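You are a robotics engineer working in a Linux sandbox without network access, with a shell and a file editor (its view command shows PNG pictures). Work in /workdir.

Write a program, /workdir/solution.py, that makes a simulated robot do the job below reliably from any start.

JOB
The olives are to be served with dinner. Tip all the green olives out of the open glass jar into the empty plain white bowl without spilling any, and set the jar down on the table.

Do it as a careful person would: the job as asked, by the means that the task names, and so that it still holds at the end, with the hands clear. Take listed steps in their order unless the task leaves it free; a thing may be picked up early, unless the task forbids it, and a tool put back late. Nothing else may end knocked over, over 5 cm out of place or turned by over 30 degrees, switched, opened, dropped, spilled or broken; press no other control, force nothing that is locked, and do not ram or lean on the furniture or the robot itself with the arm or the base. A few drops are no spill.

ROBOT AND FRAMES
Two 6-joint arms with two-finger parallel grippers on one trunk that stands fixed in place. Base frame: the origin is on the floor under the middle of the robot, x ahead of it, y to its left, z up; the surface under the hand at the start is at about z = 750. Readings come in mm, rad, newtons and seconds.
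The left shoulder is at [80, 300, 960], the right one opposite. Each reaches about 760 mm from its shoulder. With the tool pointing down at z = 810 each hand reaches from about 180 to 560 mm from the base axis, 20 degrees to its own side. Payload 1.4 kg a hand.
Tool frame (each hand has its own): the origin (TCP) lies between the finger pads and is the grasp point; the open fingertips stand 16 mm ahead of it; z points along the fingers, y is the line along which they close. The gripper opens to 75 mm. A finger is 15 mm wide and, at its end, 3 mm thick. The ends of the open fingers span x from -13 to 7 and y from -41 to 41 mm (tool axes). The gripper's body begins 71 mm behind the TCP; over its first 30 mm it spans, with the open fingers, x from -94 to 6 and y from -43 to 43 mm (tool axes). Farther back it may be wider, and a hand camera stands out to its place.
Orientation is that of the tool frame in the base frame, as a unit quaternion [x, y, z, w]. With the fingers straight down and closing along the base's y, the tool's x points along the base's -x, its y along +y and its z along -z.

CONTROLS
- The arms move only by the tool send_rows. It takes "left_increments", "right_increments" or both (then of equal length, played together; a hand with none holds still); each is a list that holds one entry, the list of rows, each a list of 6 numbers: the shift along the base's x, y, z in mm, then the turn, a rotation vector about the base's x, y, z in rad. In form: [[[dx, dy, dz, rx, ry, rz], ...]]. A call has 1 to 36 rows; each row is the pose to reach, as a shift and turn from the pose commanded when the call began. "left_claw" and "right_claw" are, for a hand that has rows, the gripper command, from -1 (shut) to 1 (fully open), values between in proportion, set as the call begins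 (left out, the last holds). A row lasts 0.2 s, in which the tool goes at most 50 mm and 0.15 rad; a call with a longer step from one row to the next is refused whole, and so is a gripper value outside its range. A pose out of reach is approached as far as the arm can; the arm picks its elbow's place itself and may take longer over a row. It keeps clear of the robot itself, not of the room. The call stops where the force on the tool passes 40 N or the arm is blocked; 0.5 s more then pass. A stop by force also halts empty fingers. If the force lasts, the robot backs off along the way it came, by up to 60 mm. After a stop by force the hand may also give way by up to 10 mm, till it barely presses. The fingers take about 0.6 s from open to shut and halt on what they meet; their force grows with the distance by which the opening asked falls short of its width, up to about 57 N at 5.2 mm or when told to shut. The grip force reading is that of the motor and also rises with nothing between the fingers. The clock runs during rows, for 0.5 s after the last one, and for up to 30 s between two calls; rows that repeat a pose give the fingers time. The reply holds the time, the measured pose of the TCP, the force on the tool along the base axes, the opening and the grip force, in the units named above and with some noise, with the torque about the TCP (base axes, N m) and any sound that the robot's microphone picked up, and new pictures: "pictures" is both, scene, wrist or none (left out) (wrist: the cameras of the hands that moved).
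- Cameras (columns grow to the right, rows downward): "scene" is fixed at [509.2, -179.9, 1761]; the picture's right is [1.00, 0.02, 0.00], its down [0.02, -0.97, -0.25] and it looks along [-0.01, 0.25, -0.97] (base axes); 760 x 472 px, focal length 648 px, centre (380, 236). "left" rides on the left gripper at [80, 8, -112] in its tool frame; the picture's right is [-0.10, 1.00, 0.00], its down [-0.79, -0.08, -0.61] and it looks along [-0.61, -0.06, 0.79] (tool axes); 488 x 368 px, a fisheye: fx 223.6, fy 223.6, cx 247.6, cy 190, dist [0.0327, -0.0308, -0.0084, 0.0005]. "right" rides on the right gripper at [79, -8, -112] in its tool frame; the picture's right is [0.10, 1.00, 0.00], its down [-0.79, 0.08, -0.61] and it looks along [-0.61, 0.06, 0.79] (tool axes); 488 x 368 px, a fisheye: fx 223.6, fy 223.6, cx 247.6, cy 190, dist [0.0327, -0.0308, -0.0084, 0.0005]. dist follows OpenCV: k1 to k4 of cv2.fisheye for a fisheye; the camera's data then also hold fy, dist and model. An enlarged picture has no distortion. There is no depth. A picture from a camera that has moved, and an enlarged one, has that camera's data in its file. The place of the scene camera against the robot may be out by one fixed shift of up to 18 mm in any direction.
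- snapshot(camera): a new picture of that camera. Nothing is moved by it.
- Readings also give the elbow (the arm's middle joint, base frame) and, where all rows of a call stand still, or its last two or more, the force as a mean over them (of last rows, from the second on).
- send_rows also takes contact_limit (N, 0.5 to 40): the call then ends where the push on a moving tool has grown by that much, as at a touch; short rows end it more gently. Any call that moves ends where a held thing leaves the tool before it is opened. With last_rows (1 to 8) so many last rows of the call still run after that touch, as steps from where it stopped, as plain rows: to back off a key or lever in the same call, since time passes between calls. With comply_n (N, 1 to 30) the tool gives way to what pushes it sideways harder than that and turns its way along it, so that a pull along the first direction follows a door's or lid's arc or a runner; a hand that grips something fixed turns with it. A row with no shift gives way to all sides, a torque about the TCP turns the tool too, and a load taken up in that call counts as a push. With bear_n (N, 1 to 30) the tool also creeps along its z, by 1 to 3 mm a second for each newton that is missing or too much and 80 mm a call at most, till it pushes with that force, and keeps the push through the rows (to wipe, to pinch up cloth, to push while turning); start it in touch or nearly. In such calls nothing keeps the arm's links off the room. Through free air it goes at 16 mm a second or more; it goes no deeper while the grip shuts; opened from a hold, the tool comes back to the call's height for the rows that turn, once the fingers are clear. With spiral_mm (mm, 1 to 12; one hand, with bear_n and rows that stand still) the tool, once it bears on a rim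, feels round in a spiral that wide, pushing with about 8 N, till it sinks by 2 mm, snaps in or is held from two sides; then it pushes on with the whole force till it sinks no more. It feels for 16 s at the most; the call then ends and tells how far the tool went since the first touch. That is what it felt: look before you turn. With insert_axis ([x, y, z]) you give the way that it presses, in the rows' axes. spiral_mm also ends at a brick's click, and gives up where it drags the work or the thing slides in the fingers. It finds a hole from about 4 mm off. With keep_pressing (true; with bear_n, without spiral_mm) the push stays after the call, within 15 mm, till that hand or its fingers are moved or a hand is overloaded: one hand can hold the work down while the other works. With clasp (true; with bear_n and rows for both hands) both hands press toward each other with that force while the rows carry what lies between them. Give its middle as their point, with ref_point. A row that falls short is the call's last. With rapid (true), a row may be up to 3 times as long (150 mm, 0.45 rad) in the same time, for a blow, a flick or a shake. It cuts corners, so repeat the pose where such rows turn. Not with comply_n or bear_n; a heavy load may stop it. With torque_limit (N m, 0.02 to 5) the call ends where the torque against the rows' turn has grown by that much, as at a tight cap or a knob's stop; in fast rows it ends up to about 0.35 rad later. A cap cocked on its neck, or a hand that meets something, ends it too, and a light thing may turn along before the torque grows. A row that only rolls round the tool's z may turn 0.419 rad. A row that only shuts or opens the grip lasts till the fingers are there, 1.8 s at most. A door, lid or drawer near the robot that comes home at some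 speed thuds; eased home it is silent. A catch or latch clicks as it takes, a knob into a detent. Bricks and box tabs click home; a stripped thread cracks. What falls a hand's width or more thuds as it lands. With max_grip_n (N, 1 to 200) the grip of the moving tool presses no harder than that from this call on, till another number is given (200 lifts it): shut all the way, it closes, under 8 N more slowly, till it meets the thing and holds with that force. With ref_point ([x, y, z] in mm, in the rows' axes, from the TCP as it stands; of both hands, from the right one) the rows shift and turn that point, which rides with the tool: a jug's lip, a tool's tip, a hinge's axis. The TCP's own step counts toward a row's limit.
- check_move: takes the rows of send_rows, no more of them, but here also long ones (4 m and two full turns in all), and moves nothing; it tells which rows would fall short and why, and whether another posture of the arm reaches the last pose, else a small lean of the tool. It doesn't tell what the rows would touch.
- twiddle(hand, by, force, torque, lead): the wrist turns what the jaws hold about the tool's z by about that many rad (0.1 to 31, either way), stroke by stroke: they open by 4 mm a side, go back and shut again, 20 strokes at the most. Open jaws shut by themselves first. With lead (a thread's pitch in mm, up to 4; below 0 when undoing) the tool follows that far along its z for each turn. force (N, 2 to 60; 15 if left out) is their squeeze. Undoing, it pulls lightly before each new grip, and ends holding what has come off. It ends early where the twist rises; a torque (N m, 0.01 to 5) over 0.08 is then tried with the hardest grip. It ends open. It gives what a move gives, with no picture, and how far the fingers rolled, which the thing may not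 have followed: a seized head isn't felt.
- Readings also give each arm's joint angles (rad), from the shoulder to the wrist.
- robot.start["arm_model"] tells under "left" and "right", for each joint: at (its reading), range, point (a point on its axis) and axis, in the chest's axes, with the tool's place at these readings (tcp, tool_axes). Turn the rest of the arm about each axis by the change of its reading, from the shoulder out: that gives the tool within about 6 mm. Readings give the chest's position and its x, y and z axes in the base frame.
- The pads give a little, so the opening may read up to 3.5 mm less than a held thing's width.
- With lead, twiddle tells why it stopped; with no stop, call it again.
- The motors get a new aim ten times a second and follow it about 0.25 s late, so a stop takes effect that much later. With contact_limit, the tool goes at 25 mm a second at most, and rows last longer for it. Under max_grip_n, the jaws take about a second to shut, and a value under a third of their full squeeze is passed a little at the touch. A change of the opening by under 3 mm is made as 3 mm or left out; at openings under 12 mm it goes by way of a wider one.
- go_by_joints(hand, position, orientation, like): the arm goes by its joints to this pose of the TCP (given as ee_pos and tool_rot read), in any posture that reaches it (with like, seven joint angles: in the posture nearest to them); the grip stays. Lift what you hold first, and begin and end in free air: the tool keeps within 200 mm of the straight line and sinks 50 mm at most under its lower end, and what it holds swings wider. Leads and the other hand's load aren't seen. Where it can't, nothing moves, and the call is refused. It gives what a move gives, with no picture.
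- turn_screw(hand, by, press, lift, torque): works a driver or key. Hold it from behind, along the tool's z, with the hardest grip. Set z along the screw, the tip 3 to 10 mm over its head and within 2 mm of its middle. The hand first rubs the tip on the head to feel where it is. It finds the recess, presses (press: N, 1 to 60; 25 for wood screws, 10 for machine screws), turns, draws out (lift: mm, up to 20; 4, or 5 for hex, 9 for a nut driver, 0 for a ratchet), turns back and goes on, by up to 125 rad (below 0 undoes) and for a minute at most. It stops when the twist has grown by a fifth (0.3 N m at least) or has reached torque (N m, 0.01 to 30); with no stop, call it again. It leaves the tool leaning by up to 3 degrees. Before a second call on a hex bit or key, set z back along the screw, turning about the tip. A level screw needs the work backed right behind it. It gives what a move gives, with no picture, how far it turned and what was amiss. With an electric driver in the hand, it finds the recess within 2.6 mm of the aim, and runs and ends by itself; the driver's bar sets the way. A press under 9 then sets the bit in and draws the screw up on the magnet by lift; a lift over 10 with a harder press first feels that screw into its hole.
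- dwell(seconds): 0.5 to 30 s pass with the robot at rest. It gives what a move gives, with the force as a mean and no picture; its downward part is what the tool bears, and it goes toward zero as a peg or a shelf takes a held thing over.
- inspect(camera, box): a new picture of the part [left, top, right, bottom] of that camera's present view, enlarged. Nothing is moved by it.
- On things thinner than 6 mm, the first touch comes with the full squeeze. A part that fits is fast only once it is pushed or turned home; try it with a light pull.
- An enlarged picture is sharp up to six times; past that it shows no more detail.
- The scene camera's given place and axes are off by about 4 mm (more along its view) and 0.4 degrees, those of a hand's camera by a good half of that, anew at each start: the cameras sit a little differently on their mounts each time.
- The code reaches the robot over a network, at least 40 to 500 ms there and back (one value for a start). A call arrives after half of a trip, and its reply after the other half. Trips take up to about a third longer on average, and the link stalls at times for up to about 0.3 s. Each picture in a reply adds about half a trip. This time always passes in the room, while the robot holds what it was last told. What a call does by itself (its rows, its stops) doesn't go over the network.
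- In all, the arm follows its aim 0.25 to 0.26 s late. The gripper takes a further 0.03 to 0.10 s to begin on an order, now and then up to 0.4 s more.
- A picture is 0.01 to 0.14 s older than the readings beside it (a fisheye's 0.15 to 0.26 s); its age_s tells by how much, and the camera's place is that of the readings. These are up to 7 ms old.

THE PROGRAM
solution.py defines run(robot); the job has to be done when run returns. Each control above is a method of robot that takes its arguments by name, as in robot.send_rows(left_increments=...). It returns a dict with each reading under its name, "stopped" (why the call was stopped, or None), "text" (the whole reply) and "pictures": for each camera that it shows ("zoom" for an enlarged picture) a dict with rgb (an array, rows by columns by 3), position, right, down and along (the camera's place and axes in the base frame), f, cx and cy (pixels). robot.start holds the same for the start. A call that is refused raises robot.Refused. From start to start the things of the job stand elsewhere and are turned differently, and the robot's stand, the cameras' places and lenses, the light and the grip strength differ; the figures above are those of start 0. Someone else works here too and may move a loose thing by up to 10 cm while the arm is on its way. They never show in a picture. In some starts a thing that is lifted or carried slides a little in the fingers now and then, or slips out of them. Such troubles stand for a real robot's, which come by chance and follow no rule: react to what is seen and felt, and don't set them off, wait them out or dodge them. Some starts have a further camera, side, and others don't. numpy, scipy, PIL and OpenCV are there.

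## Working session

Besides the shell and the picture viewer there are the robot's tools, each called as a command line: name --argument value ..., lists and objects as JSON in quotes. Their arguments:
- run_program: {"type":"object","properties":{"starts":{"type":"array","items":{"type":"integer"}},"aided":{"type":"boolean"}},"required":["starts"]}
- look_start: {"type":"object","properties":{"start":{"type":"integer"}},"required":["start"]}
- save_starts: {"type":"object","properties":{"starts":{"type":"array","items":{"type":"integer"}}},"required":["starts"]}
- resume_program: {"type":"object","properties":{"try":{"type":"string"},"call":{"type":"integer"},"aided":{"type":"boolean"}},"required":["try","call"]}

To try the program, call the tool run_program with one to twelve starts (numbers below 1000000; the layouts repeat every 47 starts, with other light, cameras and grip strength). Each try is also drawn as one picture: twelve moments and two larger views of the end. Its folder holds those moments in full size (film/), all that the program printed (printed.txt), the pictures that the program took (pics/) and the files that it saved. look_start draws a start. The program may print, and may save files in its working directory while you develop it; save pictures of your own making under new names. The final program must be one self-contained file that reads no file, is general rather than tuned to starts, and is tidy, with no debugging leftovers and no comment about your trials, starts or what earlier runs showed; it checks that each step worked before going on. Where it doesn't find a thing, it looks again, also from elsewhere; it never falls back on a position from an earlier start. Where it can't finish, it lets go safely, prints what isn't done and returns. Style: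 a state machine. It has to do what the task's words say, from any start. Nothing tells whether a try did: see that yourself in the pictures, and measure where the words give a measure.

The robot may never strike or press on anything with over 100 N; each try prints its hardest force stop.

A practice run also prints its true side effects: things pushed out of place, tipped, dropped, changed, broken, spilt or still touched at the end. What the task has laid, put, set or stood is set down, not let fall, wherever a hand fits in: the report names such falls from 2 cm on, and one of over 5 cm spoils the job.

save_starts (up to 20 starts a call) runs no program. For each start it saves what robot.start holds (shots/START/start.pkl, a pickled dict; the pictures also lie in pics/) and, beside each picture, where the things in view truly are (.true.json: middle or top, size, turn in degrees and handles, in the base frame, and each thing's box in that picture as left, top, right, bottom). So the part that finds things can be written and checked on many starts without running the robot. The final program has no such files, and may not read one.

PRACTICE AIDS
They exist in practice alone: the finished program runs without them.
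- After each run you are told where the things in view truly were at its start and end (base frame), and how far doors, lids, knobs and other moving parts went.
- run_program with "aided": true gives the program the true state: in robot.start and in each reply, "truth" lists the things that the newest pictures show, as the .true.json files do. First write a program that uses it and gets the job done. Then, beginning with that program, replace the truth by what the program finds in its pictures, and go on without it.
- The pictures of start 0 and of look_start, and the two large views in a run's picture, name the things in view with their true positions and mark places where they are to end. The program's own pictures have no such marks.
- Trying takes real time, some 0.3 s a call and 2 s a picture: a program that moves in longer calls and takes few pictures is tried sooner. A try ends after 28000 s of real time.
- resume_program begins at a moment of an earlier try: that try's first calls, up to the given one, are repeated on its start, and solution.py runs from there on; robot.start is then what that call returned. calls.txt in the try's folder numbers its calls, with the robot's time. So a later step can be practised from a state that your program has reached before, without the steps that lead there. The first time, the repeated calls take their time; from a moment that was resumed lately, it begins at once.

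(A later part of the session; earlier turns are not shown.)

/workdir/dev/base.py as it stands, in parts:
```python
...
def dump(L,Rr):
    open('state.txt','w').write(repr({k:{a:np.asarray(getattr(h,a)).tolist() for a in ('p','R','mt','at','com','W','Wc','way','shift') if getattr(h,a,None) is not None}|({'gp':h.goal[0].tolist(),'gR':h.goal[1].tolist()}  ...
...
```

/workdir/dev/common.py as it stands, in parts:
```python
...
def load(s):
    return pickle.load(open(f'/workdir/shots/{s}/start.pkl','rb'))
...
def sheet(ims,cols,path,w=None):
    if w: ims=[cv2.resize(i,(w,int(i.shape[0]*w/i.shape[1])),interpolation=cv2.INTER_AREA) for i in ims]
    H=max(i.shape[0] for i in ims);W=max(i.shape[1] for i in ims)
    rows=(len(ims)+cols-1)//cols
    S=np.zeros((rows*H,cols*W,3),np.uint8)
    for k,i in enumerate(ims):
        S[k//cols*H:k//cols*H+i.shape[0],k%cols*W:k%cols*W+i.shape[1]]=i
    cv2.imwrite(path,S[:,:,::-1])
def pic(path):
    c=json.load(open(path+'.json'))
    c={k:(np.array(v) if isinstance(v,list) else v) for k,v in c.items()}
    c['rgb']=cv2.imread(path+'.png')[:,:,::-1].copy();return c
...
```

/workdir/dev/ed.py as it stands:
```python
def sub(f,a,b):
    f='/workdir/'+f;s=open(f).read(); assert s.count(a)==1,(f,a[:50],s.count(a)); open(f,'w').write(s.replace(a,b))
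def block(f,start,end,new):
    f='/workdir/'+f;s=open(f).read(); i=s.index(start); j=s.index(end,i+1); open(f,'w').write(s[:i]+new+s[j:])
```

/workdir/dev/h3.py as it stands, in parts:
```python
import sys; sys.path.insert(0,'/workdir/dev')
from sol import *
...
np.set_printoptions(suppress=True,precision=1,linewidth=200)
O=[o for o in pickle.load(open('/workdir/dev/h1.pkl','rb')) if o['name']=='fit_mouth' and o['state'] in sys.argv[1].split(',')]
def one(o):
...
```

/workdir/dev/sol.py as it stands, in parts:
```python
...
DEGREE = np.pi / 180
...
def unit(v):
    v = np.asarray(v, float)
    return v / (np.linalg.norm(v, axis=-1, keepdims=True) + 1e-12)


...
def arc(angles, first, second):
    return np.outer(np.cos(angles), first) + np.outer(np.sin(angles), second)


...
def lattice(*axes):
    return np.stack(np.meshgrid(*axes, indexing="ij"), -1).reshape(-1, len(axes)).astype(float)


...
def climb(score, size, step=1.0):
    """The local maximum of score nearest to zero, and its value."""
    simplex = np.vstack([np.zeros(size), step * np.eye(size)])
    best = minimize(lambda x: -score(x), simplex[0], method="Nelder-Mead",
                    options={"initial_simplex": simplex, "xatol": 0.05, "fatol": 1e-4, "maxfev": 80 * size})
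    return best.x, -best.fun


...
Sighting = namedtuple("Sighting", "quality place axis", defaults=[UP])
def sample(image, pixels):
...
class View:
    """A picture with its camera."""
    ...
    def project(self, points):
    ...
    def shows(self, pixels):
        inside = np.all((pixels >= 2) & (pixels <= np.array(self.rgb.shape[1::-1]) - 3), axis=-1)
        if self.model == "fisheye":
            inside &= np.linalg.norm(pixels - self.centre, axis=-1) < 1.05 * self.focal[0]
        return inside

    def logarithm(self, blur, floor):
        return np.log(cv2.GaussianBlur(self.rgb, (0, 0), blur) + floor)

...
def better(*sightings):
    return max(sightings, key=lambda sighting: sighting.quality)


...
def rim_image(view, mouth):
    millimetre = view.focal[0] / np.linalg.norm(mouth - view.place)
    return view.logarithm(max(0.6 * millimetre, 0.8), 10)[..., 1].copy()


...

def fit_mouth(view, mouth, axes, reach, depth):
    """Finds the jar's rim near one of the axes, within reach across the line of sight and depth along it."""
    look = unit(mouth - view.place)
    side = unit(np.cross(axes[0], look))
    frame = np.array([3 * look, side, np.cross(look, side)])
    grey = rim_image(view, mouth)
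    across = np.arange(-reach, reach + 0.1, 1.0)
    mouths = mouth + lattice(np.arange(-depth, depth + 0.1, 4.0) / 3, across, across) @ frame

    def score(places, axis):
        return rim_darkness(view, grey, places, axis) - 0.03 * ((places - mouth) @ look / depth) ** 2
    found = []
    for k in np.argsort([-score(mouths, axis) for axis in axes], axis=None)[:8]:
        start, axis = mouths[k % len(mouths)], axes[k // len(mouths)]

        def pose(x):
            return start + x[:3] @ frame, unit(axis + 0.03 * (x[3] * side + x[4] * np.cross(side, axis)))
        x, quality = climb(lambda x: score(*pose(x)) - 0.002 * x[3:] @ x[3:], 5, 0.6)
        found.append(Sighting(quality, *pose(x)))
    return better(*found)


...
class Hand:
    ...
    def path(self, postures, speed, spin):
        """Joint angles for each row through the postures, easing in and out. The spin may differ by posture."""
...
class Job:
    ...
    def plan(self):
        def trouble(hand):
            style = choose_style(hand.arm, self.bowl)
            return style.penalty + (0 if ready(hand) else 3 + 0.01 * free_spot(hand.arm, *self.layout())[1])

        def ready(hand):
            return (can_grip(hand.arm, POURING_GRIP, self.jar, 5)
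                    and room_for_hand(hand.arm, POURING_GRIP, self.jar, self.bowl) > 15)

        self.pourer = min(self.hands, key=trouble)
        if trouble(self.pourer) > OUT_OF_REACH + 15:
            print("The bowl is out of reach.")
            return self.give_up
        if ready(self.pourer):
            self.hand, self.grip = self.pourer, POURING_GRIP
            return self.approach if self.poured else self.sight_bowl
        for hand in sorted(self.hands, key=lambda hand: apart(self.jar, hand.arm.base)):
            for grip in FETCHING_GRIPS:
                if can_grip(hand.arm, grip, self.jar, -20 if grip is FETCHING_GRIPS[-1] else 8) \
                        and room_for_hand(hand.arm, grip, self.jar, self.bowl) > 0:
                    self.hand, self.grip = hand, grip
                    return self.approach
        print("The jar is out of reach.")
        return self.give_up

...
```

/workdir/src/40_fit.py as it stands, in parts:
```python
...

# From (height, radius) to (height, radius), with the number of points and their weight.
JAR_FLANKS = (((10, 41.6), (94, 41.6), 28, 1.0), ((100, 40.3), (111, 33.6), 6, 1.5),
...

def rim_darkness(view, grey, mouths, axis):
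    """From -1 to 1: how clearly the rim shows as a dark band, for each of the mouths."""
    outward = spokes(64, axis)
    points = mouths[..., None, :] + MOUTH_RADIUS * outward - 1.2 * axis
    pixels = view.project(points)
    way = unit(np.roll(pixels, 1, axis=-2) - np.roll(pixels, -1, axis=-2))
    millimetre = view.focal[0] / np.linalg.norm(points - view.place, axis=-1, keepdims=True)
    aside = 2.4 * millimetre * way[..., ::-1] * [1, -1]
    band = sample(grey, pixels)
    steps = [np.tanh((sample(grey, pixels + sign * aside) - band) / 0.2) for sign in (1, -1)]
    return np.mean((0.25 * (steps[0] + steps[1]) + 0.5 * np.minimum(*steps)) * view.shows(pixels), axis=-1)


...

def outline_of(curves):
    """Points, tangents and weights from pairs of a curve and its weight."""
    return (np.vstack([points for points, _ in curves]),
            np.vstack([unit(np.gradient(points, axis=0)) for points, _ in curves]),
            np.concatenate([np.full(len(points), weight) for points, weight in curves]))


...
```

View /workdir/view/a.png

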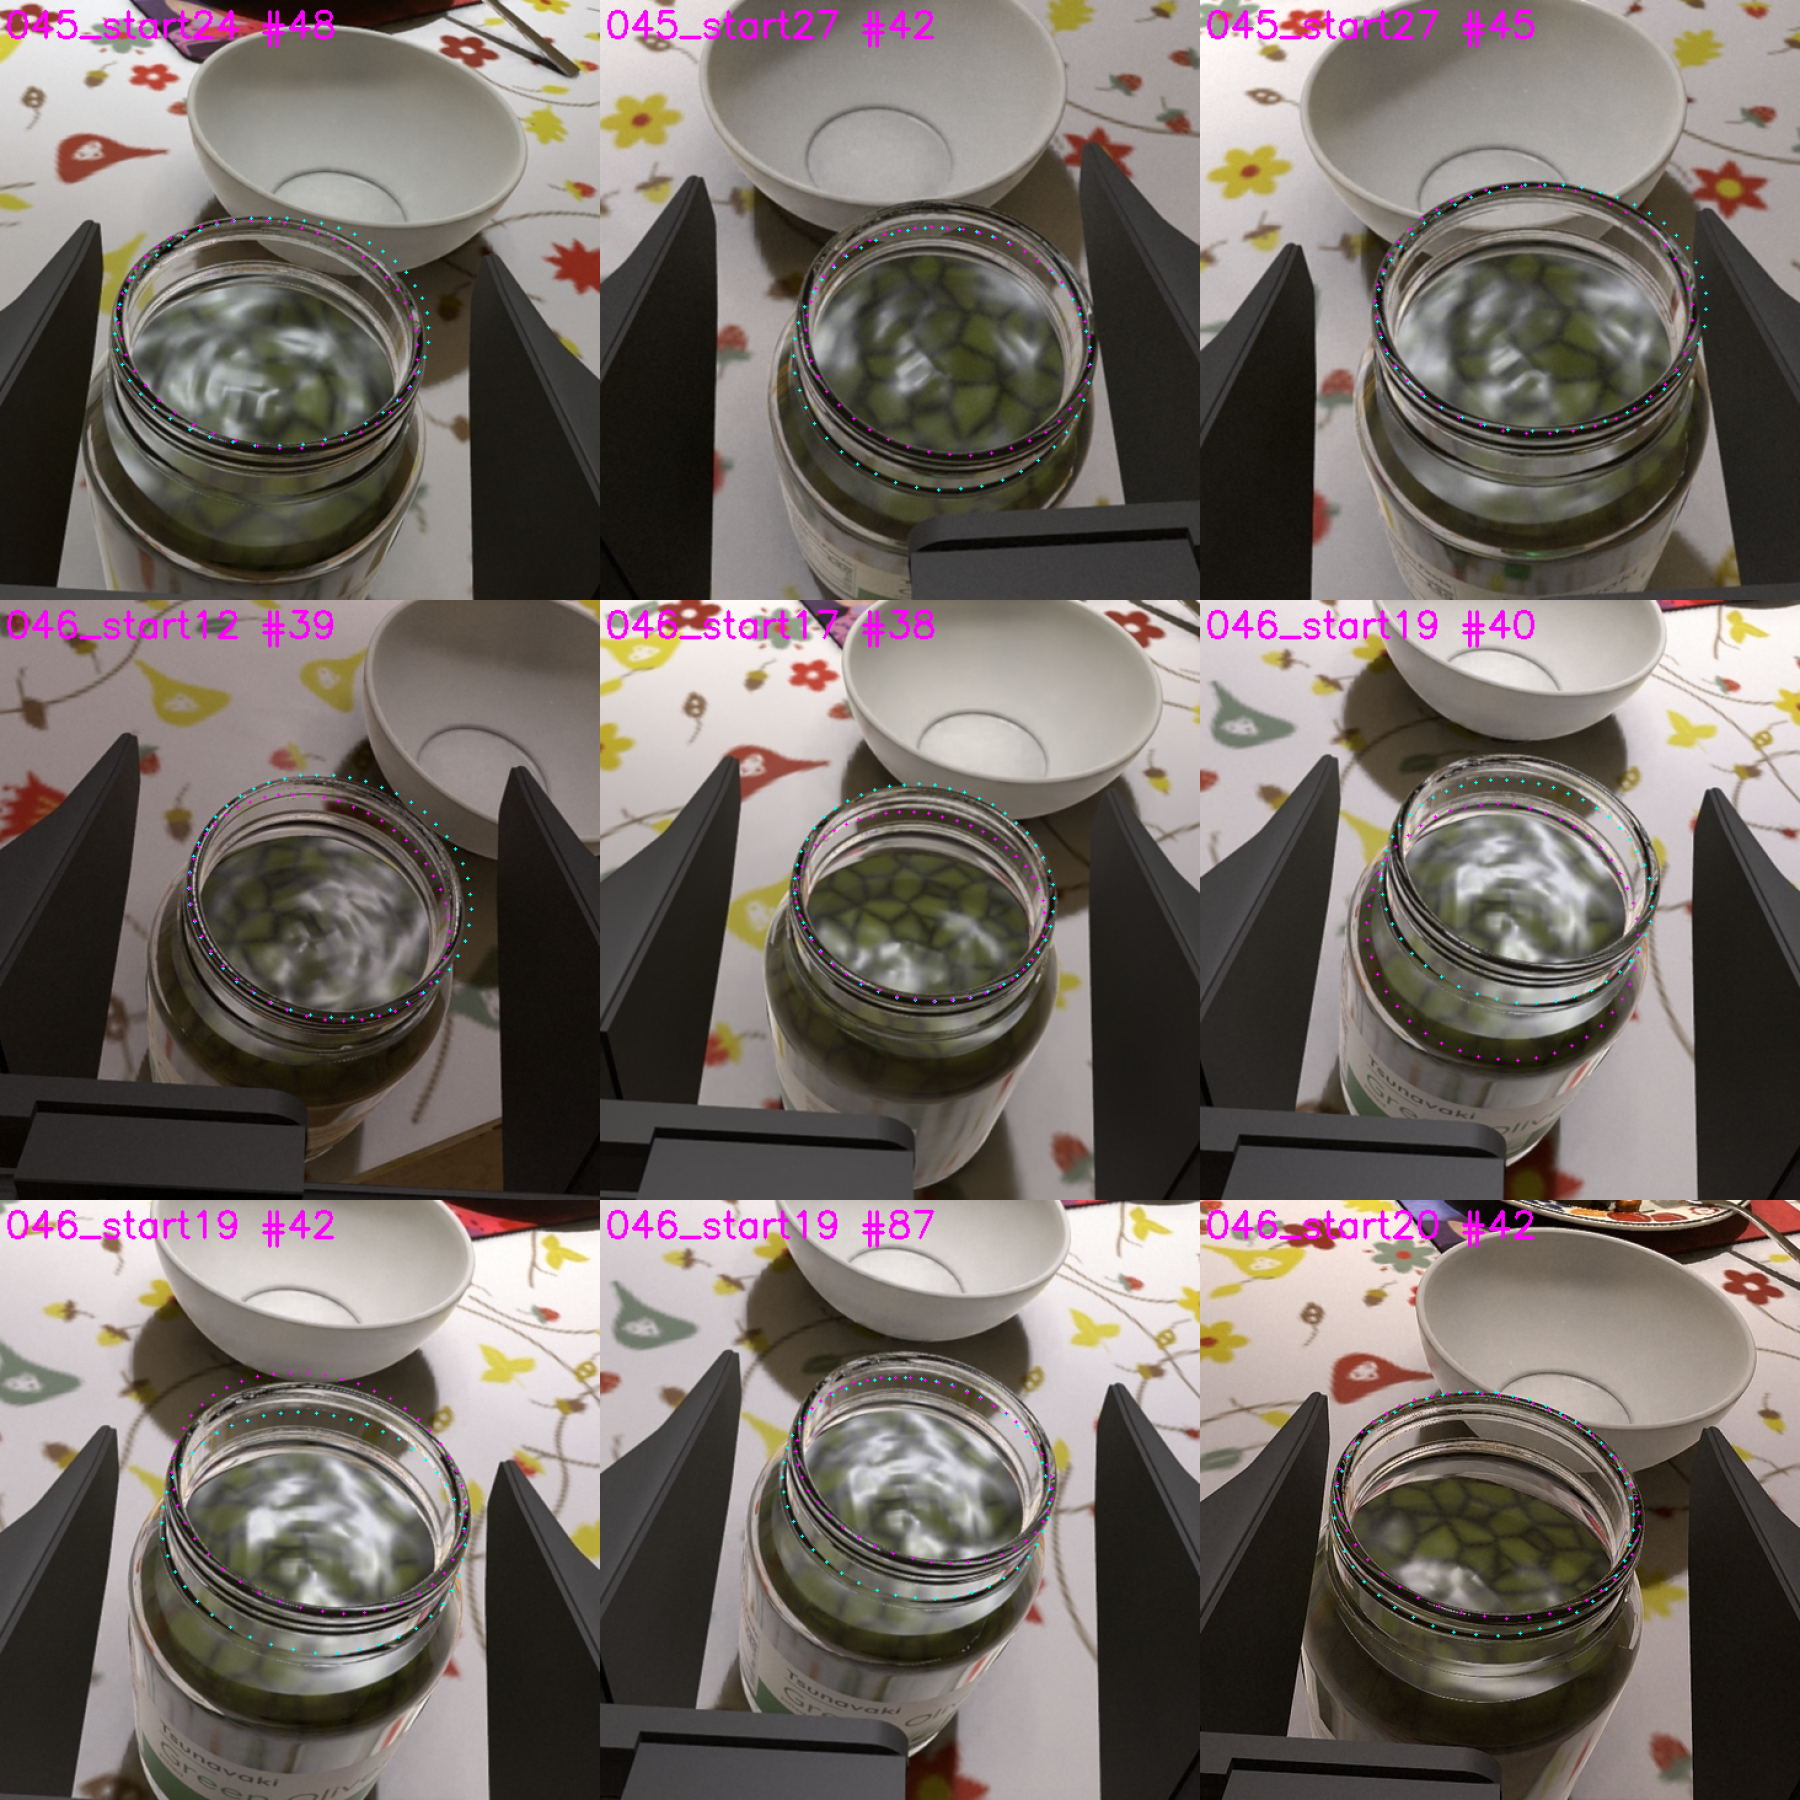

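```bash
cd /workdir; cat > dev/h4.py <<'E'
import sys; sys.path.insert(0,'/workdir/dev')
from sol import *
from common import pic,dots,sheet
import pickle,time
O=[o for o in pickle.load(open('/workdir/dev/h1.pkl','rb')) if o['name']=='fit_mouth' and o['state'] in('approach','descend','grasp') and o['q']>0.68]
H=np.arange(-55,4,0.5);Rr=np.arange(25,46,0.5);A=np.radians(np.arange(-177,180,6))
def one(o):
    v=View(pic(o['file']));v.place=np.array(o['eye']);m=np.array(o['pl']);ax=np.array(o['ax'])
    grey=rim_image(v,m)
    tw=v.place-m;tw=unit(tw-tw@ax*ax);out=arc(A,tw,np.cross(ax,tw))
    P=m+H[:,None,None,None]*ax+Rr[None,:,None,None]*out
    px=v.project(P);way=unit(np.roll(px,1,axis=-2)-np.roll(px,-1,axis=-2))
    mm=v.focal[0]/np.linalg.norm(P-v.place,axis=-1,keepdims=True)
    n=way[...,::-1]*[1,-1];c=px.mean(axis=-2,keepdims=True);sg=np.sign(np.sum(n*(px-c),-1).mean());n*=sg
    return np.tanh((sample(grey,px+0.9*mm*n)-sample(grey,px-0.9*mm*n))/0.25).astype(np.float16),sg
from multiprocessing import Pool
with Pool(2) as p: R=p.map(one,O)
print(len(R),set(s for _,s in R))
M={st:np.mean([r[0].astype(np.float32) for r,o in zip(R,O) if o['state']==st],0) for st in('approach','descend','grasp')}
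pickle.dump((H,Rr,A,M),open('/tmp/h4.pkl','wb'))
ims=[]
for st in M:
    for a,b in((0,45),(45,80),(80,110),(110,140),(140,180)):
        x=M[st][:,:,(abs(A)>=np.radians(a))&(abs(A)<np.radians(b))].mean(-1)[::-1]
        im=np.stack([255-255*np.clip(-x,0,1),255-255*abs(x),255-255*np.clip(x,0,1)],-1).astype(np.uint8)
        im=cv2.resize(im,None,fx=7,fy=5,interpolation=0);im[:,:2]=0
        for h in range(-50,1,10): cv2.putText(im,str(h),(2,int((H[-1]-h)*10+6)),0,0.4,(0,0,0),1)
        for r in range(30,46,5): cv2.putText(im,'|%d'%r,(int((r-25)*14),585),0,0.4,(0,0,0),1)
        cv2.putText(im,f'{st} {a}-{b}',(60,14),0,0.5,(0,0,0),1);ims.append(im)
sheet(ims,5,'/workdir/view/a.png')
E
OMP_NUM_THREADS=1 python3 dev/h4.py
```

```text
128 {np.float64(1.0)}
```

View /workdir/view/a.png

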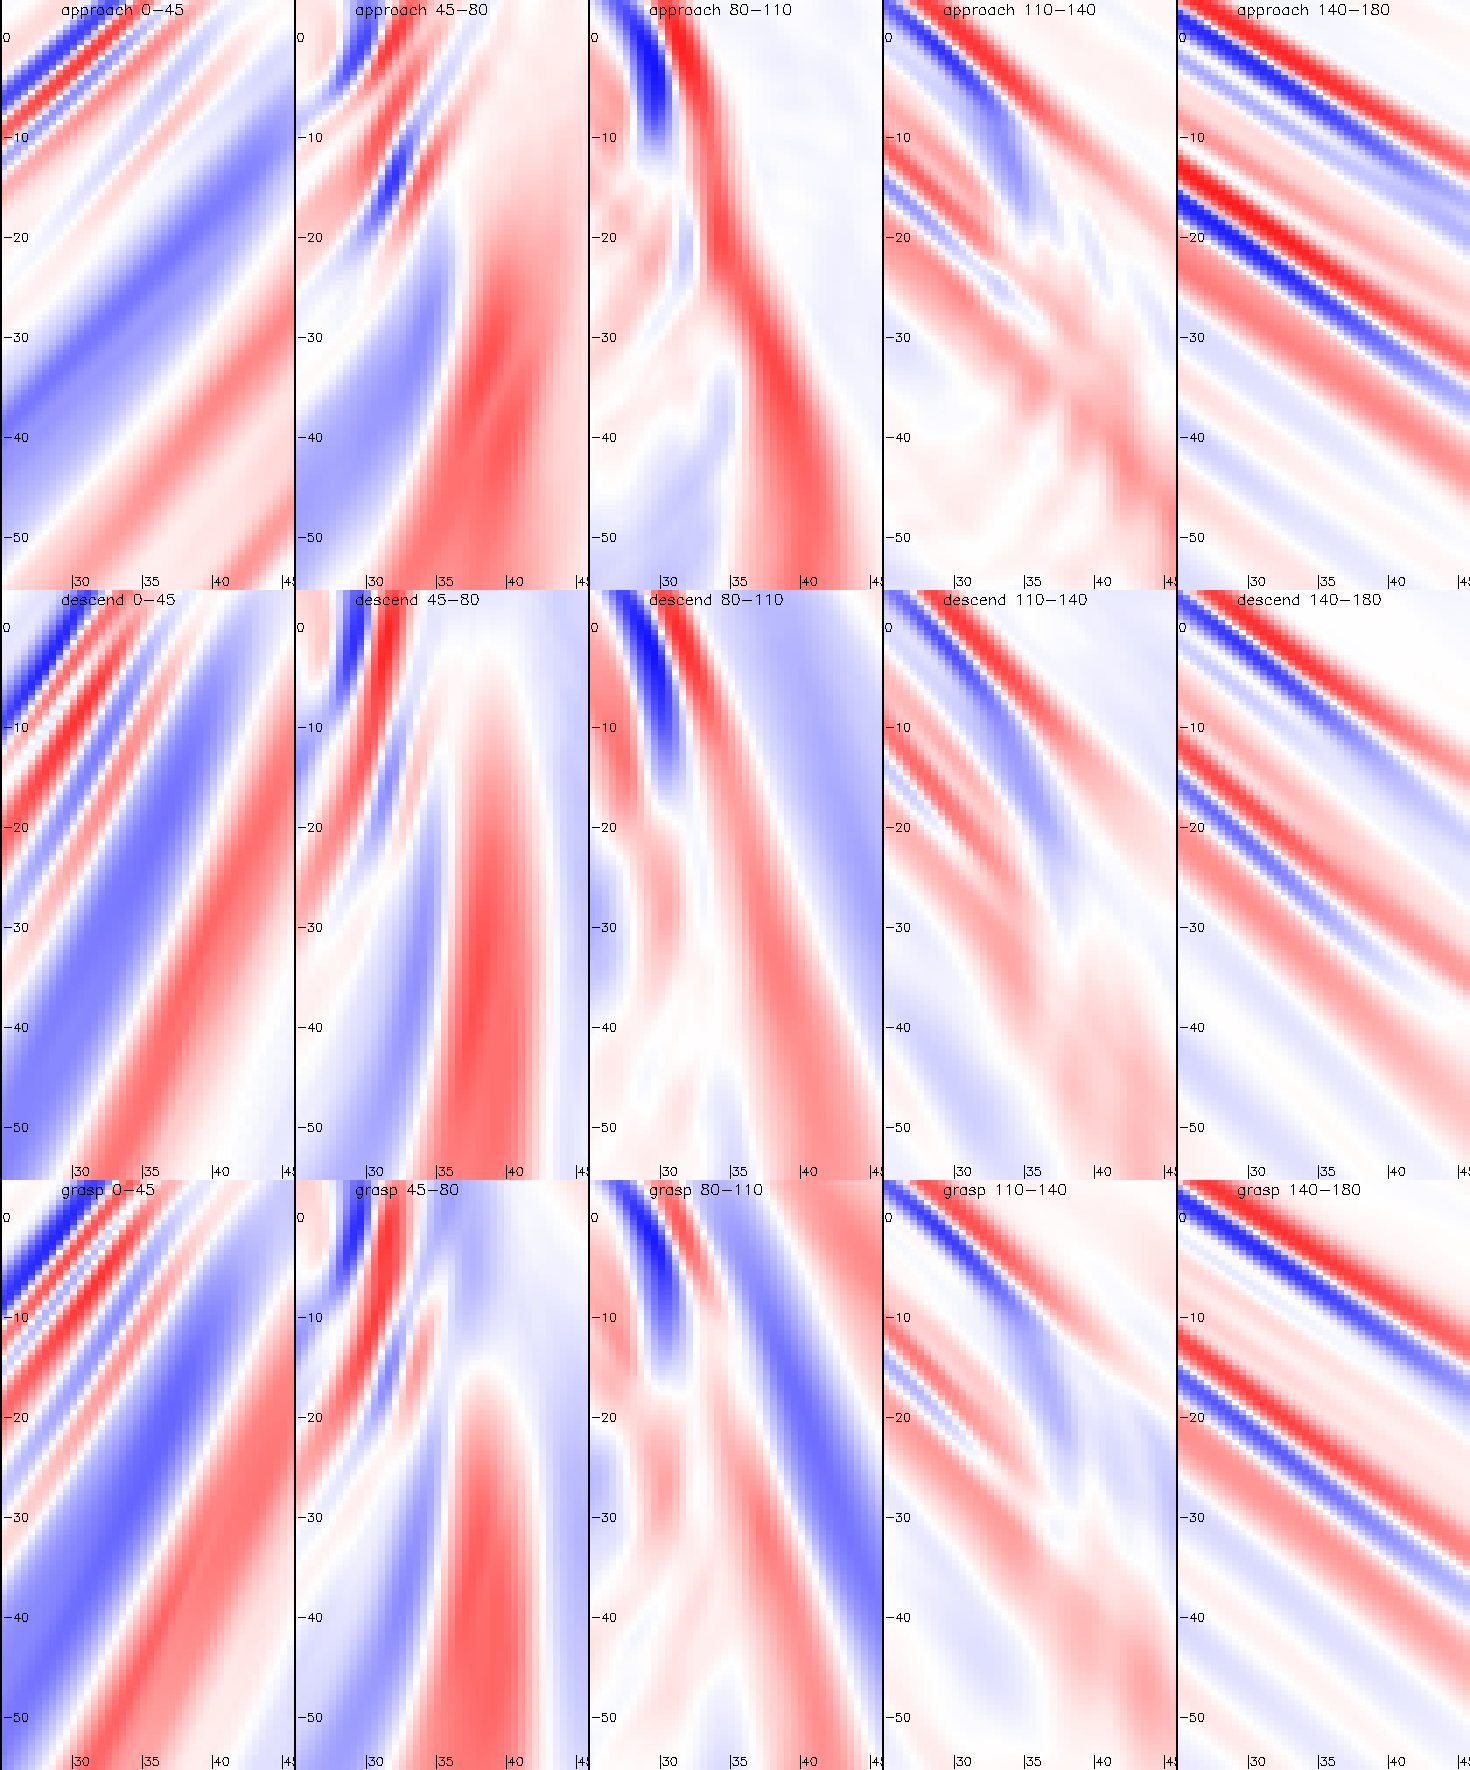

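```bash
cd /workdir; python3 - <<'E'
import pickle,numpy as np
from scipy.ndimage import maximum_filter
H,R,A,M=pickle.load(open('/tmp/h4.pkl','rb'))
for a,b in((0,70),(0,100),(125,180),(140,180),(0,180)):
    sel=(abs(A)>=np.radians(a))&(abs(A)<np.radians(b))
    X=np.array([M[s][:,:,sel].mean(-1) for s in M]);x=X.mean(0)
    print('range',a,b)
    for sg in(1,-1):
        y=sg*x;pk=(y==maximum_filter(y,(9,7)))&(y>0.22)
        print('  ',sg,' '.join(f"({H[i]},{R[j]}):{y[i,j]:.2f}" for i,j in sorted(zip(*np.nonzero(pk)),key=lambda p:-y[p])[:9]))
E
```

```text
range 0 70
   1 (-1.0,31.5):0.71 (-7.5,31.0):0.63 (-40.0,37.0):0.54 (-36.5,40.0):0.51 (-14.5,33.5):0.36
   -1 (-0.5,29.5):0.78 (-27.0,34.0):0.50 (-13.0,32.0):0.46
range 0 100
   1 (-1.0,31.5):0.73 (-5.5,32.0):0.58 (-36.0,38.0):0.52 (-14.5,33.5):0.41 (-14.5,28.0):0.34 (-55.0,40.0):0.31
   -1 (-1.5,29.0):0.82 (-32.5,33.0):0.34 (-14.5,31.5):0.32
range 125 180
   1 (0.0,30.5):0.80 (-16.5,29.0):0.74 (-26.0,29.0):0.43
   -1 (-2.0,29.5):0.80 (-19.0,28.0):0.66
range 140 180
   1 (0.0,30.5):0.82 (-16.0,28.5):0.77 (-23.5,26.5):0.45
   -1 (-2.0,29.5):0.82 (-19.0,28.0):0.71
range 0 180
   1 (-1.0,31.5):0.75 (-15.5,28.0):0.46 (-37.5,39.0):0.43 (-28.0,40.0):0.29 (-19.5,31.5):0.28 (-20.5,25.5):0.25 (-16.0,33.0):0.23
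   -1 (-1.5,29.0):0.81 (-26.0,34.0):0.26
```

```bash
cd /workdir; cp -r src dev/src_v4; python3 - <<'E'
import sys; sys.path.insert(0,'dev')
from ed import *
block('src/40_fit.py','def rim_darkness','def outline_of','''def neck_likeness(view, grey, mouths, axis):
    """From -1 to 1: how clearly the edges of the neck show from aslant above, for each of the mouths."""
    look = unit(np.reshape(mouths, (-1, 3)).mean(axis=0) - view.place)
    side = unit(np.cross(axis, look))
    points, steps = [], []
    for below, radius, first, last, count, step in NECK_EDGES:
        outward = arc(np.linspace(first, last, count) * DEGREE, np.cross(axis, side), side)
        points.append(radius * outward - below * axis)
        steps.append(step * unit(np.cross(look, np.cross(axis, outward))))
    light, dark = (view.project(mouths[..., None, :] + np.vstack(points) + sign * np.vstack(steps)) for sign in (1, -1))
    return np.mean(np.tanh((sample(grey, light) - sample(grey, dark)) / 0.2) * view.shows(light), axis=-1)


def neck_image(view, mouth):
    millimetre = view.focal[0] / np.linalg.norm(mouth - view.place)
    return view.logarithm(max(0.6 * millimetre, 0.8), 10)[..., 1].copy()


def fit_slide(view, jar):
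    """Finds the mouth of a jar that may have slid along its axis."""
    frame = np.array([-jar.axis, unit(np.cross(jar.axis, jar.place - view.place))])
    mouths = jar.place + lattice(np.arange(-4, 12, 0.25), np.arange(-5, 5.1, 0.5)) @ frame
    values = neck_likeness(view, neck_image(view, jar.place), mouths, jar.axis)
    return Sighting(values.max(), mouths[np.argmax(values)], jar.axis)


def fit_mouth(view, mouth, axes, reach, depth):
    """Finds the jar's mouth near one of the axes, within reach across the line of sight and depth along it."""
    look = unit(mouth - view.place)
    side = unit(np.cross(axes[0], look))
    frame = np.array([3 * look, side, np.cross(look, side)])
    grey = neck_image(view, mouth)
    across = np.arange(-reach, reach + 0.1, 1.0 if reach <= 10 else 1.5)
    mouths = mouth + lattice(np.arange(-depth, depth + 0.1, 4.0) / 3, across, across) @ frame

    def score(places, axis):
        return neck_likeness(view, grey, places, axis) - 0.03 * ((places - mouth) @ look / depth) ** 2
    found = []
    for k in np.argsort([-score(mouths, axis) for axis in axes], axis=None)[:8]:
        start, axis = mouths[k % len(mouths)], axes[k // len(mouths)]

        def pose(x):
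            return start + x[:3] @ frame, unit(axis + 0.03 * (x[3] * side + x[4] * np.cross(side, axis)))
        x, quality = climb(lambda x: score(*pose(x)) - 0.002 * x[3:] @ x[3:], 5, 0.6)
        found.append(Sighting(quality, *pose(x)))
    return better(*found)


''')
sub('src/40_fit.py','# From (height, radius) to','''# Arcs on the neck: depth below the mouth, radius, first and last angle in degrees from the camera's side, number of
# points, and how far outward the lighter side of the edge lies.
NECK_EDGES = ((1.2, 31.5, 0, 351, 40, 1.2), (1.2, 29.1, 0, 351, 40, -1.2),    # rim
              (7.5, 31.0, -70, 70, 12, 1.0),                                  # thread
              (13.0, 32.0, -70, 70, 8, -0.9), (14.5, 33.5, -90, 90, 8, 0.9),  # flange
              (16.5, 29.0, 125, 235, 14, 0.9), (19.0, 28.0, 125, 235, 14, -0.9),  # flange from inside
              (26.0, 29.0, 125, 235, 12, 2.0),                                # top of the olives
              (27.0, 34.0, -70, 70, 14, -2.5), (36.5, 38.5, -95, 95, 18, 2.5))  # shoulder
# From (height, radius) to''')
E
dev/build.sh x11; sed -i 's/m.quality>o\[.q.\]+0.06 or m.quality<0.45/m.quality<0.6/' dev/h3.py; OMP_NUM_THREADS=1 python3 dev/h3.py approach all;  cp /tmp/h2.pkl /tmp/h2a.pkl; echo; OMP_NUM_THREADS=1 python3 dev/h3.py descend
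```

```text
1271 solution.py
043_start11 # 12 old 0.70 [-3.2 -2.8] new 0.78 [ 1.  -0.9 -1.3] z 891 [-2.6 -0.8] off [-14.1   0.6  -9.9] 3.6s
043_start2  # 12 old 0.73 [-1.9 -1.6] new 0.76 [ 0.3 -0.3 -0.4] z 885 [-0.1 -0.7] off [ 3.3 -0.  -2.6] 3.2s
043_start2  # 35 old 0.73 [-1.4 -2.1] new 0.76 [0.2 0.4 0.2] z 887 [ 0.6 -1.6] off [-3.7 -3.7 -6.3] 3.1s
043_start3  # 12 old 0.85 [-2.6 -1.3] new 0.74 [-0.7  2.7  2.4] z 885 [-3.5 -2.2] off [ -7.1   4.  -11.6] 3.4s
043_start30 # 12 old 0.88 [-0.3  1.4] new 0.76 [-2.8  1.1  2.8] z 893 [0.  0.6] off [-22.9   0.2 -14.7] 3.3s
043_start36 # 12 old 0.75 [-2.  -3.4] new 0.73 [ 0.4 -0.2 -0.5] z 879 [-1.7 -2.3] off [  2.1   1.2 -12.1] 3.9s
043_start43 # 13 old 0.83 [1. 0.] new 0.85 [ 0.6 -0.2 -0.7] z 888 [1.2 0.4] off [-6.   5.4 -7. ] 3.4s
043_start43 # 61 old 0.80 [0.7 1.5] new 0.85 [-0.4  0.1  0.6] z 888 [0.9 0.1] off [-5.7 -2.9 -7.1] 3.3s
043_start8  # 12 old 0.71 [0.8 1.9] new 0.82 [ 0.2 -0.4 -0.6] z 894 [-0.3  1.6] off [-13.9  -1.1  -5.6] 3.5s
043_start8  # 38 old 0.73 [0.7 2.2] new 0.84 [-0.4  0.2  0.3] z 895 [-0.6  1.1] off [-17.1  -0.3  -7.8] 3.3s
043_start8  # 67 old 0.67 [-0.   0.7] new 0.78 [ 0.6 -1.3 -1.5] z 895 [-0.1  1.7] off [-18.    0.3  -7.6] 3.4s
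045_start1  # 63 old 0.48 [2.6 2.3] new 0.58 [ 9.5 -3.9  3.8] z 877 [5.1 0.9] off [14.1  7.1 -2.7] 3.5s
045_start14 # 35 old 0.85 [0.6 0.6] new 0.82 [-0.1  0.1  0.2] z 890 [0.5 0.7] off [-8.1  3.3 -5.7] 3.5s
045_start21 # 37 old 0.81 [-1.7 -2.4] new 0.82 [-2.   0.7  1.8] z 888 [-0.5 -3.2] off [-7.7 -4.9 -7.2] 3.5s
045_start24 # 42 old 0.68 [2.  6.1] new 0.61 [-1.   0.2  0.5] z 889 [1.5 5.1] off [-10.    1.   -7.8] 3.6s
045_start24 # 72 old 0.67 [1.5 4.9] new 0.62 [-1.6  0.5  1.3] z 888 [1.5 5.6] off [-9.6  1.3 -8.9] 3.7s
045_start27 # 38 old 0.50 [-0.5 -1.3] new 0.62 [-9.6 17.7 13.6] z 899 [-8.4 -1.3] off [-29.3   2.8 -11. ] 4.0s
045_start38 # 84 old 0.56 [-0.5  1. ] new 0.66 [-0.   1.8  1.5] z 895 [-0.5  0.7] off [-17.3  -2.4  -7.5] 3.8s
045_start4  # 35 old 0.78 [ 1.7 -1.8] new 0.77 [-0.8  0.6  0.8] z 879 [ 2.2 -1.3] off [ 8.8 -1.6 -4.8] 3.5s
045_start45 # 55 old 0.45 [-2.8  0.8] new 0.77 [-11.2   6.4   9.7] z 894 [-0.5  6.4] off [-10.4   1.8  -3.4] 3.7s
045_start45 #103 old 0.54 [-1.3  0.3] new 0.78 [-10.3   8.1  10. ] z 894 [2.  6.2] off [-10.4   2.7  -2.7] 3.8s
046_start12 # 35 old 0.49 [ 4.6 -1.4] new 0.77 [-8.4  0.1  3.3] z 890 [-2.8 -3.9] off [-10.2  -3.6  -8.7] 3.7s
046_start15 # 37 old 0.85 [ 1.8 -0.3] new 0.84 [ 1.4 -0.9 -1.6] z 880 [ 1.3 -1.4] off [ 4.4  6.8 -8. ] 3.6s
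046_start17 # 35 old 0.74 [-1.1 -3.7] new 0.81 [-0.6  0.2  0.6] z 884 [-1.2 -4.4] off [ 0.3  0.7 -6.2] 4.0s
046_start18 # 15 old 0.77 [-4.9 -1.6] new 0.80 [-0.2 -0.2 -0.2] z 889 [-4.2 -1.3] off [-7.7 -2.5 -6.8] 3.9s
046_start18 # 47 old 0.78 [-5.4 -1.2] new 0.80 [-0.2  1.1  1.1] z 889 [-4.1 -1.2] off [-7.8 -1.8 -6.8] 3.6s
046_start19 # 36 old 0.38 [1.1 0.3] new 0.62 [-0.9 -2.8 11.5] z 887 [ 0.5 -6.4] off [-1.5 -6.3 -4.8] 3.6s
046_start19 # 83 old 0.37 [ 1.3 -0. ] new 0.62 [ 1.1 -3.8  9. ] z 886 [ 0.6 -6.2] off [-1.2 -6.6 -5.1] 3.6s
046_start20 # 37 old 0.72 [-1.6  3.3] new 0.81 [ 0.1 -0.2 -0.1] z 894 [-1.   4.3] off [-16.1   3.1  -6.6] 3.7s
046_start22 # 39 old 0.52 [ 1.7 -1.1] new 0.62 [-7.3 -0.7  3.3] z 905 [-5.3 -7.2] off [-26.8 -13.1  -4.3] 3.8s
046_start23 # 35 old 0.63 [-0.1 -4.8] new 0.64 [-2.4  1.2  2.6] z 882 [ 0.2 -5. ] off [ 1.7  0.4 -7.9] 3.5s
046_start23 # 70 old 0.69 [-0.9 -5.3] new 0.69 [-1.5  1.1  1.7] z 882 [-0.3 -5.1] off [ 2.9  3.5 -7.4] 3.5s
046_start26 # 37 old 0.78 [-1.4 -2.8] new 0.76 [-0.6 -0.1  0.4] z 895 [-1.7 -4.6] off [-14.5  -2.9  -6.1] 3.8s
046_start6  # 51 old 0.71 [ 0.4 -2.2] new 0.77 [ 1.5 -0.6 -1.6] z 881 [ 0. -2.] off [ 5.6 -3.1 -6.4] 3.6s
046_start6  #105 old 0.76 [ 1.2 -1.3] new 0.75 [-0.1  0.2  0.2] z 881 [ 1.3 -1. ] off [ 4.6 -1.5 -6.3] 3.5s
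046_start7  # 41 old 0.56 [-2.6 -3.6] new 0.76 [ 0.9 -0.3 -1.5] z 891 [-0.6 -0.3] off [-7.2  2.2 -4.5] 3.3s
046_start9  # 35 old 0.58 [-2.5  2.2] new 0.63 [-2.1  1.2  1.4] z 891 [-2.8  1.8] off [-23.8  -2.8 -16.7] 3.7s
047_start1  # 44 old 0.46 [2.9 1.4] new 0.62 [10.2 -4.4  2.6] z 878 [5.  1.1] off [13.7  5.2 -2.6] 3.4s
047_start1  #115 old 0.19 [1.3 0.9] new 0.55 [ 9.  -6.  -7.2] z 876 [4.5 0.8] off [16.6  8.6 -2.5] 3.7s
047_start1  #123 old 0.26 [-1.1 -2.2] new 0.55 [13.7 -5.   7.4] z 876 [4.8 1.3] off [19.   6.9  0.4] 3.7s
047_start1  #131 old 0.17 [1.4 0.7] new 0.55 [ 8.3 -5.5 -6.3] z 876 [4.5 1.1] off [16.4  8.7 -2.5] 3.7s
047_start1  #139 old 0.20 [ 0.7 -1.9] new 0.54 [ 1.  -1.8 -3.1] z 877 [4.9 1.2] off [13.9  7.4 -2.9] 3.5s
047_start1  #147 old 0.16 [1.8 0.3] new 0.55 [ 9.2 -6.  -7.5] z 876 [4.7 0.9] off [16.6  8.7 -2.2] 3.5s
047_start1  #155 old 0.19 [ 1.3 -2.2] new 0.55 [ 2.6 -2.7 -4.9] z 876 [4.8 1.4] off [15.1  7.4 -3.4] 3.5s
047_start1  #163 old 0.26 [-0.8 -2. ] new 0.55 [13.3 -5.   7.5] z 876 [4.7 1.2] off [17.5  2.4 -0.9] 3.8s
047_start1  #171 old 0.31 [-1.2 -1.6] new 0.56 [13.2 -4.9  8.1] z 875 [4.5 0.6] off [18.9  6.8 -1.2] 3.4s
047_start24 # 39 old 0.10 [0.8 0.7] new 0.62 [-36.8  31.6  -9.4] z 888 [1.3 5.2] off [-24.1   2.  -18.6] 3.5s
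047_start24 # 50 old 0.71 [1.8 6.1] new 0.63 [-1.3  0.5  0.7] z 889 [1.6 5.5] off [-10.    1.2  -8. ] 3.7s

045_start24 # 46 old 0.61 [ 3.5 10.8] new 0.60 [ 2.1 -1.8 -6.2] z 884 [0.7 5.7] off [ 5.1  3.9 -1.4] 2.4s
045_start24 # 48 old 0.48 [7.6 8.2] new 0.62 [ 2.6 -2.  -5.2] z 885 [2.7 5.5] off [ 3.5  3.5 -3.9] 1.8s
045_start27 # 42 old 0.47 [-4.4  0.1] new 0.60 [-1.2 -5.8  0.9] z 894 [-8.4  3.6] off [-12.8  -6.9  -5. ] 2.5s
045_start27 # 45 old 0.61 [-6.4 -1.8] new 0.72 [ 1.5 -3.6 -4.9] z 895 [-9.9  2.7] off [-1.1 -4.9  1.5] 1.7s
046_start12 # 39 old 0.54 [ 1.  -0.9] new 0.65 [ 2.4 -0.7 -5. ] z 892 [-2.  -1.9] off [-6.3 -4.1 -0.4] 2.5s
046_start18 # 51 old 0.85 [-4.7  0.5] new 0.84 [ 0.6 -1.5 -2.7] z 888 [-4.3  2.4] off [ 2.4 -0.9  3.7] 2.6s
046_start19 # 40 old 0.45 [ 0.6 -2.6] new 0.65 [ 6.  -5.8  0.1] z 884 [-1.9 -4.9] off [-2.9 -3.2 12.2] 2.4s
046_start19 # 42 old 0.44 [ 0.5 -3.4] new 0.65 [ 6.8 -5.8 -0.3] z 883 [-2.2 -5. ] off [ 6.6 -3.   6.4] 2.0s
046_start19 # 87 old 0.46 [ 0.8 -2.6] new 0.67 [ 6.  -5.8  0.1] z 884 [-1.6 -4.6] off [-0.6 -2.8 12.3] 2.4s
046_start19 # 89 old 0.48 [ 0.1 -3.6] new 0.65 [ 5.8 -5.2  1.8] z 884 [-2.4 -5.8] off [ 5.  -3.4  6.5] 1.8s
046_start22 # 43 old 0.46 [ 1.3 -4. ] new 0.54 [ 4. -1. -9.] z 899 [-7.4 -4.7] off [ 0.8 -2.1 -3. ] 2.6s
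046_start22 # 45 old 0.56 [-0.7 -3.9] new 0.62 [ 4.2 -0.6 -7.7] z 899 [-7.5 -4.5] off [ 7.1 -1.4 -5.5] 1.9s
047_start1  # 50 old 0.60 [ 1.3 -3.3] new 0.79 [ 0.9 -1.1 -2.9] z 876 [2.4 1.7] off [ 2.9  0.8 -0. ] 1.6s
047_start24 # 54 old 0.61 [ 3.9 10.9] new 0.60 [ 2.4 -2.  -6.7] z 883 [0.9 5.8] off [ 4.7  4.3 -1.9] 2.5s
047_start24 # 56 old 0.47 [5.9 7.1] new 0.63 [ 3.  -2.5 -6. ] z 885 [2.4 4.8] off [ 3.   3.1 -4.1] 1.8s
```

```bash
cd /workdir; cp /tmp/h2.pkl /tmp/h2b.pkl; OMP_NUM_THREADS=1 python3 dev/h3.py grasp,lift,let_go; python3 - <<'E'
import sys; sys.path.insert(0,'dev')
from common import *
I=pickle.load(open('/tmp/h2b.pkl','rb'));J=pickle.load(open('/tmp/h2.pkl','rb'))
sheet([I[k] for k in (1,2,4,6,10,11)]+J[::max(1,len(J)//6)][:6],4,'view/a.png',480)
E
```

```text
043_start36 # 29 old 0.53 [ 1.3 -0.2] new 0.59 [ 0.9 -1.1 -2.2] z 881 [-0.7 -0.1] off [-0.2 -0.7  0.1] 1.7s
043_start8  # 51 old 0.44 [-1.4  8.6] new 0.45 [ 2.1 -5.4 11.2] z 895 [-0.8 10.9] off [ 4.4 -1.6  8.3] 1.6s
043_start8  # 53 old 0.53 [-2.4 13.2] new 0.37 [-0.   0.6  0.5] z 880 [-0.8 13.7] off [ 1.7 -0.2 -3.2] 1.7s
043_start8  # 55 old 0.53 [-2.7 14.5] new 0.36 [-0.1  0.8  0.8] z 879 [-0.5 14.2] off [-0.6  1.1 -1.4] 1.7s
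043_start8  # 90 old 0.63 [2.1 3.4] new 0.76 [-0.9 -1.5 -3.7] z 887 [1.2 2.9] off [ 3.3 -1.  -2.1] 2.0s
045_start1  # 73 old 0.57 [ 1.6 -2.3] new 0.74 [ 1.1 -1.4 -3.3] z 876 [2.  1.9] off [ 2.6 -0.3 -1.5] 2.1s
045_start1  # 87 old 0.40 [ 2.4 -3.8] new 0.63 [ 1.1 -1.4 -3.1] z 877 [4.3 2.9] off [ 2.5  1.  -0.4] 1.2s
045_start21 # 50 old 0.78 [-2.  -2.7] new 0.84 [ 0.3 -5.5 -5. ] z 884 [-2.3 -2.5] off [ 5.8 -4.3 -1.1] 1.7s
045_start21 # 60 old 0.56 [ 0.3 -1.5] new 0.68 [ 1.1 -1.2 -2.6] z 888 [-1.8 -1.3] off [ 1.8 -0.6 -0.5] 1.2s
045_start24 # 50 old 0.46 [7.  7.9] new 0.63 [ 2.6 -2.2 -5.4] z 884 [1.8 5.3] off [ 6.5 -0.1 -1. ] 1.9s
045_start24 # 52 old 0.38 [9.4 6.2] new 0.49 [ 3.2 -2.9 -6.1] z 887 [3.1 0.7] off [6.1 0.9 2.3] 1.3s
045_start24 # 84 old 0.52 [1.3 2.2] new 0.58 [-0.2 -0.1 -0.1] z 885 [1.1 1.7] off [0.5 0.5 0.7] 1.4s
045_start38 # 97 old 0.56 [5.3 0.7] new 0.68 [ 0.5 -3.2 -4.3] z 891 [-0.7  2.1] off [1.5 0.6 0.4] 2.1s
045_start38 # 99 old 0.61 [4.9 1.3] new 0.68 [ 0.6 -1.9 -2.8] z 891 [0.2 1.9] off [ 5.5 -0.4 -0.1] 1.9s
045_start38 #101 old 0.67 [4.1 0.5] new 0.68 [ 1.  -2.7 -3.7] z 891 [0.6 2.1] off [ 3.4  0.6 -0.3] 1.8s
045_start38 #110 old 0.45 [3.2 0.5] new 0.52 [ 0.6 -0.4 -2.6] z 891 [0.1 2.9] off [-0.5 -1.2 -1.2] 1.3s
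045_start4  # 43 old 0.68 [ 1.5 -1.9] new 0.76 [ 1.6 -1.3 -2.8] z 880 [-0.  -0.6] off [ 0.8  0.4 -1.3] 1.7s
045_start45 # 95 old 0.12 [3. 9.] new 0.22 [ -9.6 -14.3 -37.1] z 881 [6.6 9.4] off [ 7.  -5.2 -8.1] 2.2s
046_start19 # 50 old 0.47 [-1.5 -4.6] new 0.64 [ 6.8 -5.   1.9] z 882 [-1.7 -6.2] off [4.5 0.9 1.3] 1.8s
046_start19 # 52 old 0.47 [ 0.1 -4.5] new 0.67 [ 7.1 -5.5  1.2] z 883 [-1.6 -6. ] off [ 3.3 -0.5  6.9] 1.7s
046_start19 # 54 old 0.52 [ 0.1 -8.2] new 0.68 [ 1.9 -1.1 -2.2] z 883 [-1. -6.] off [ 4.2 -1.1  7.8] 2.0s
046_start19 # 57 old 0.45 [ 0.1 -3.9] new 0.66 [ 6.5 -4.8 -0.2] z 883 [-2.8 -4.4] off [4.  0.9 1. ] 1.9s
046_start19 # 61 old 0.44 [-5.7 -7.6] new 0.62 [ 1.  -0.6 -3.1] z 883 [-2.  -5.8] off [ 4.  -2.1  0.5] 1.8s
046_start19 # 63 old 0.36 [-2.9 -9.6] new 0.53 [ 1.7 -2.1 -3.6] z 884 [-0.9 -4.8] off [ 2.7  0.6 -1.8] 1.1s
046_start19 # 91 old 0.50 [ 0.4 -3.1] new 0.65 [ 5.8 -4.6  3.2] z 885 [-0.9 -4.9] off [ 3.2 -2.   7.7] 1.8s
046_start19 # 93 old 0.49 [ 0.4 -3.2] new 0.63 [ 5.3 -4.6  3.7] z 885 [-1.  -4.8] off [ 2.  -1.1  7.8] 2.0s
046_start19 # 95 old 0.35 [ 1.6 -4.3] new 0.63 [ 5.6 -6.1  1.8] z 885 [-0.9 -4.8] off [ 0.8 -1.1  7.3] 1.3s
046_start20 # 44 old 0.53 [-3.6  8.8] new 0.79 [-8.2  3.3  7.7] z 888 [-0.1  4.3] off [-3.2  1.3 -0.3] 2.0s
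046_start20 # 48 old 0.51 [-5.9  6.8] new 0.79 [-8.6  3.7  8.8] z 889 [-0.2  4.2] off [-4.5  0.1  0.6] 1.6s
046_start20 # 51 old 0.56 [-3.5  7.5] new 0.79 [-7.6  2.3  6.3] z 887 [-0.2  4.8] off [-8.  -0.9  2.6] 1.7s
046_start22 # 47 old 0.63 [-3.2 -4.7] new 0.66 [ 3.3 -0.7 -4.7] z 899 [-7.4 -5.5] off [ 8.4 -1.7 -2.2] 1.9s
046_start22 # 49 old 0.57 [-3.  -4.6] new 0.59 [ 2.3 -0.5 -3.1] z 901 [-7.1 -6.8] off [ 3.3 -0.2  0.2] 1.3s
046_start23 # 51 old 0.35 [-6.8 -3.2] new 0.27 [-6.3  2.  10.8] z 882 [-8.1 -3.6] off [-5.5  1.7 -3.2] 1.7s
046_start23 # 53 old 0.38 [-9.  -1.5] new 0.23 [-7.9  1.6 11.9] z 878 [-9.4  3.3] off [-10.1  -3.2   0.4] 1.9s
046_start23 # 55 old 0.39 [-9.3 -1.2] new 0.26 [-0.2 -0.2 -0.1] z 866 [-8.9 -1.6] off [ 1.5 -0.5  0.4] 1.7s
046_start23 # 84 old 0.50 [-2.4 -5.2] new 0.58 [ 0.2 -0.  -0.4] z 882 [-2.8 -5.3] off [-0.1 -0.1 -0.2] 1.2s
046_start26 # 57 old 0.67 [-3.2 -4.4] new 0.75 [-1.4  9.4 -3.5] z 888 [-2.7 -2.9] off [ 5.8 -0.  -1.4] 1.6s
046_start6  # 64 old 0.62 [ 1.7 -0.4] new 0.76 [-7.3 -0.1 -2.2] z 880 [ 0.2 -0.2] off [ 2.4 -1.2 -1.1] 2.0s
046_start6  # 68 old 0.30 [2.2 1.3] new 0.60 [ 0.1 -0.6 -0.9] z 881 [-0.  -0.4] off [ 0.8  0.6 -0. ] 1.6s
046_start7  # 50 old 0.60 [-1.3 -5.3] new 0.67 [ 2.  -0.9 -2.3] z 892 [-2.1 -3. ] off [ 4.4 -0.6  6. ] 1.2s
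046_start9  # 47 old 0.50 [-0.4 -0.4] new 0.56 [ 1.1 -0.3 -1.2] z 891 [-1.4  0.9] off [2.2 0.7 4.8] 1.1s
047_start1  # 56 old 0.68 [ 3.7 -1.8] new 0.81 [ 1.2 -1.5 -2.7] z 876 [2.  1.5] off [ 2.6 -0.1 -0.6] 1.4s
047_start1  #107 old 0.27 [6.5 1. ] new 0.66 [ 7.7 -5.8  0.1] z 877 [3. 1.] off [12.3 -0.5 16.1] 2.5s
047_start24 #104 old 0.52 [1.6 3.1] new 0.60 [-0.  -0.3  0.5] z 889 [1.9 7. ] off [-2.1 -4.4  3. ] 2.5s
```

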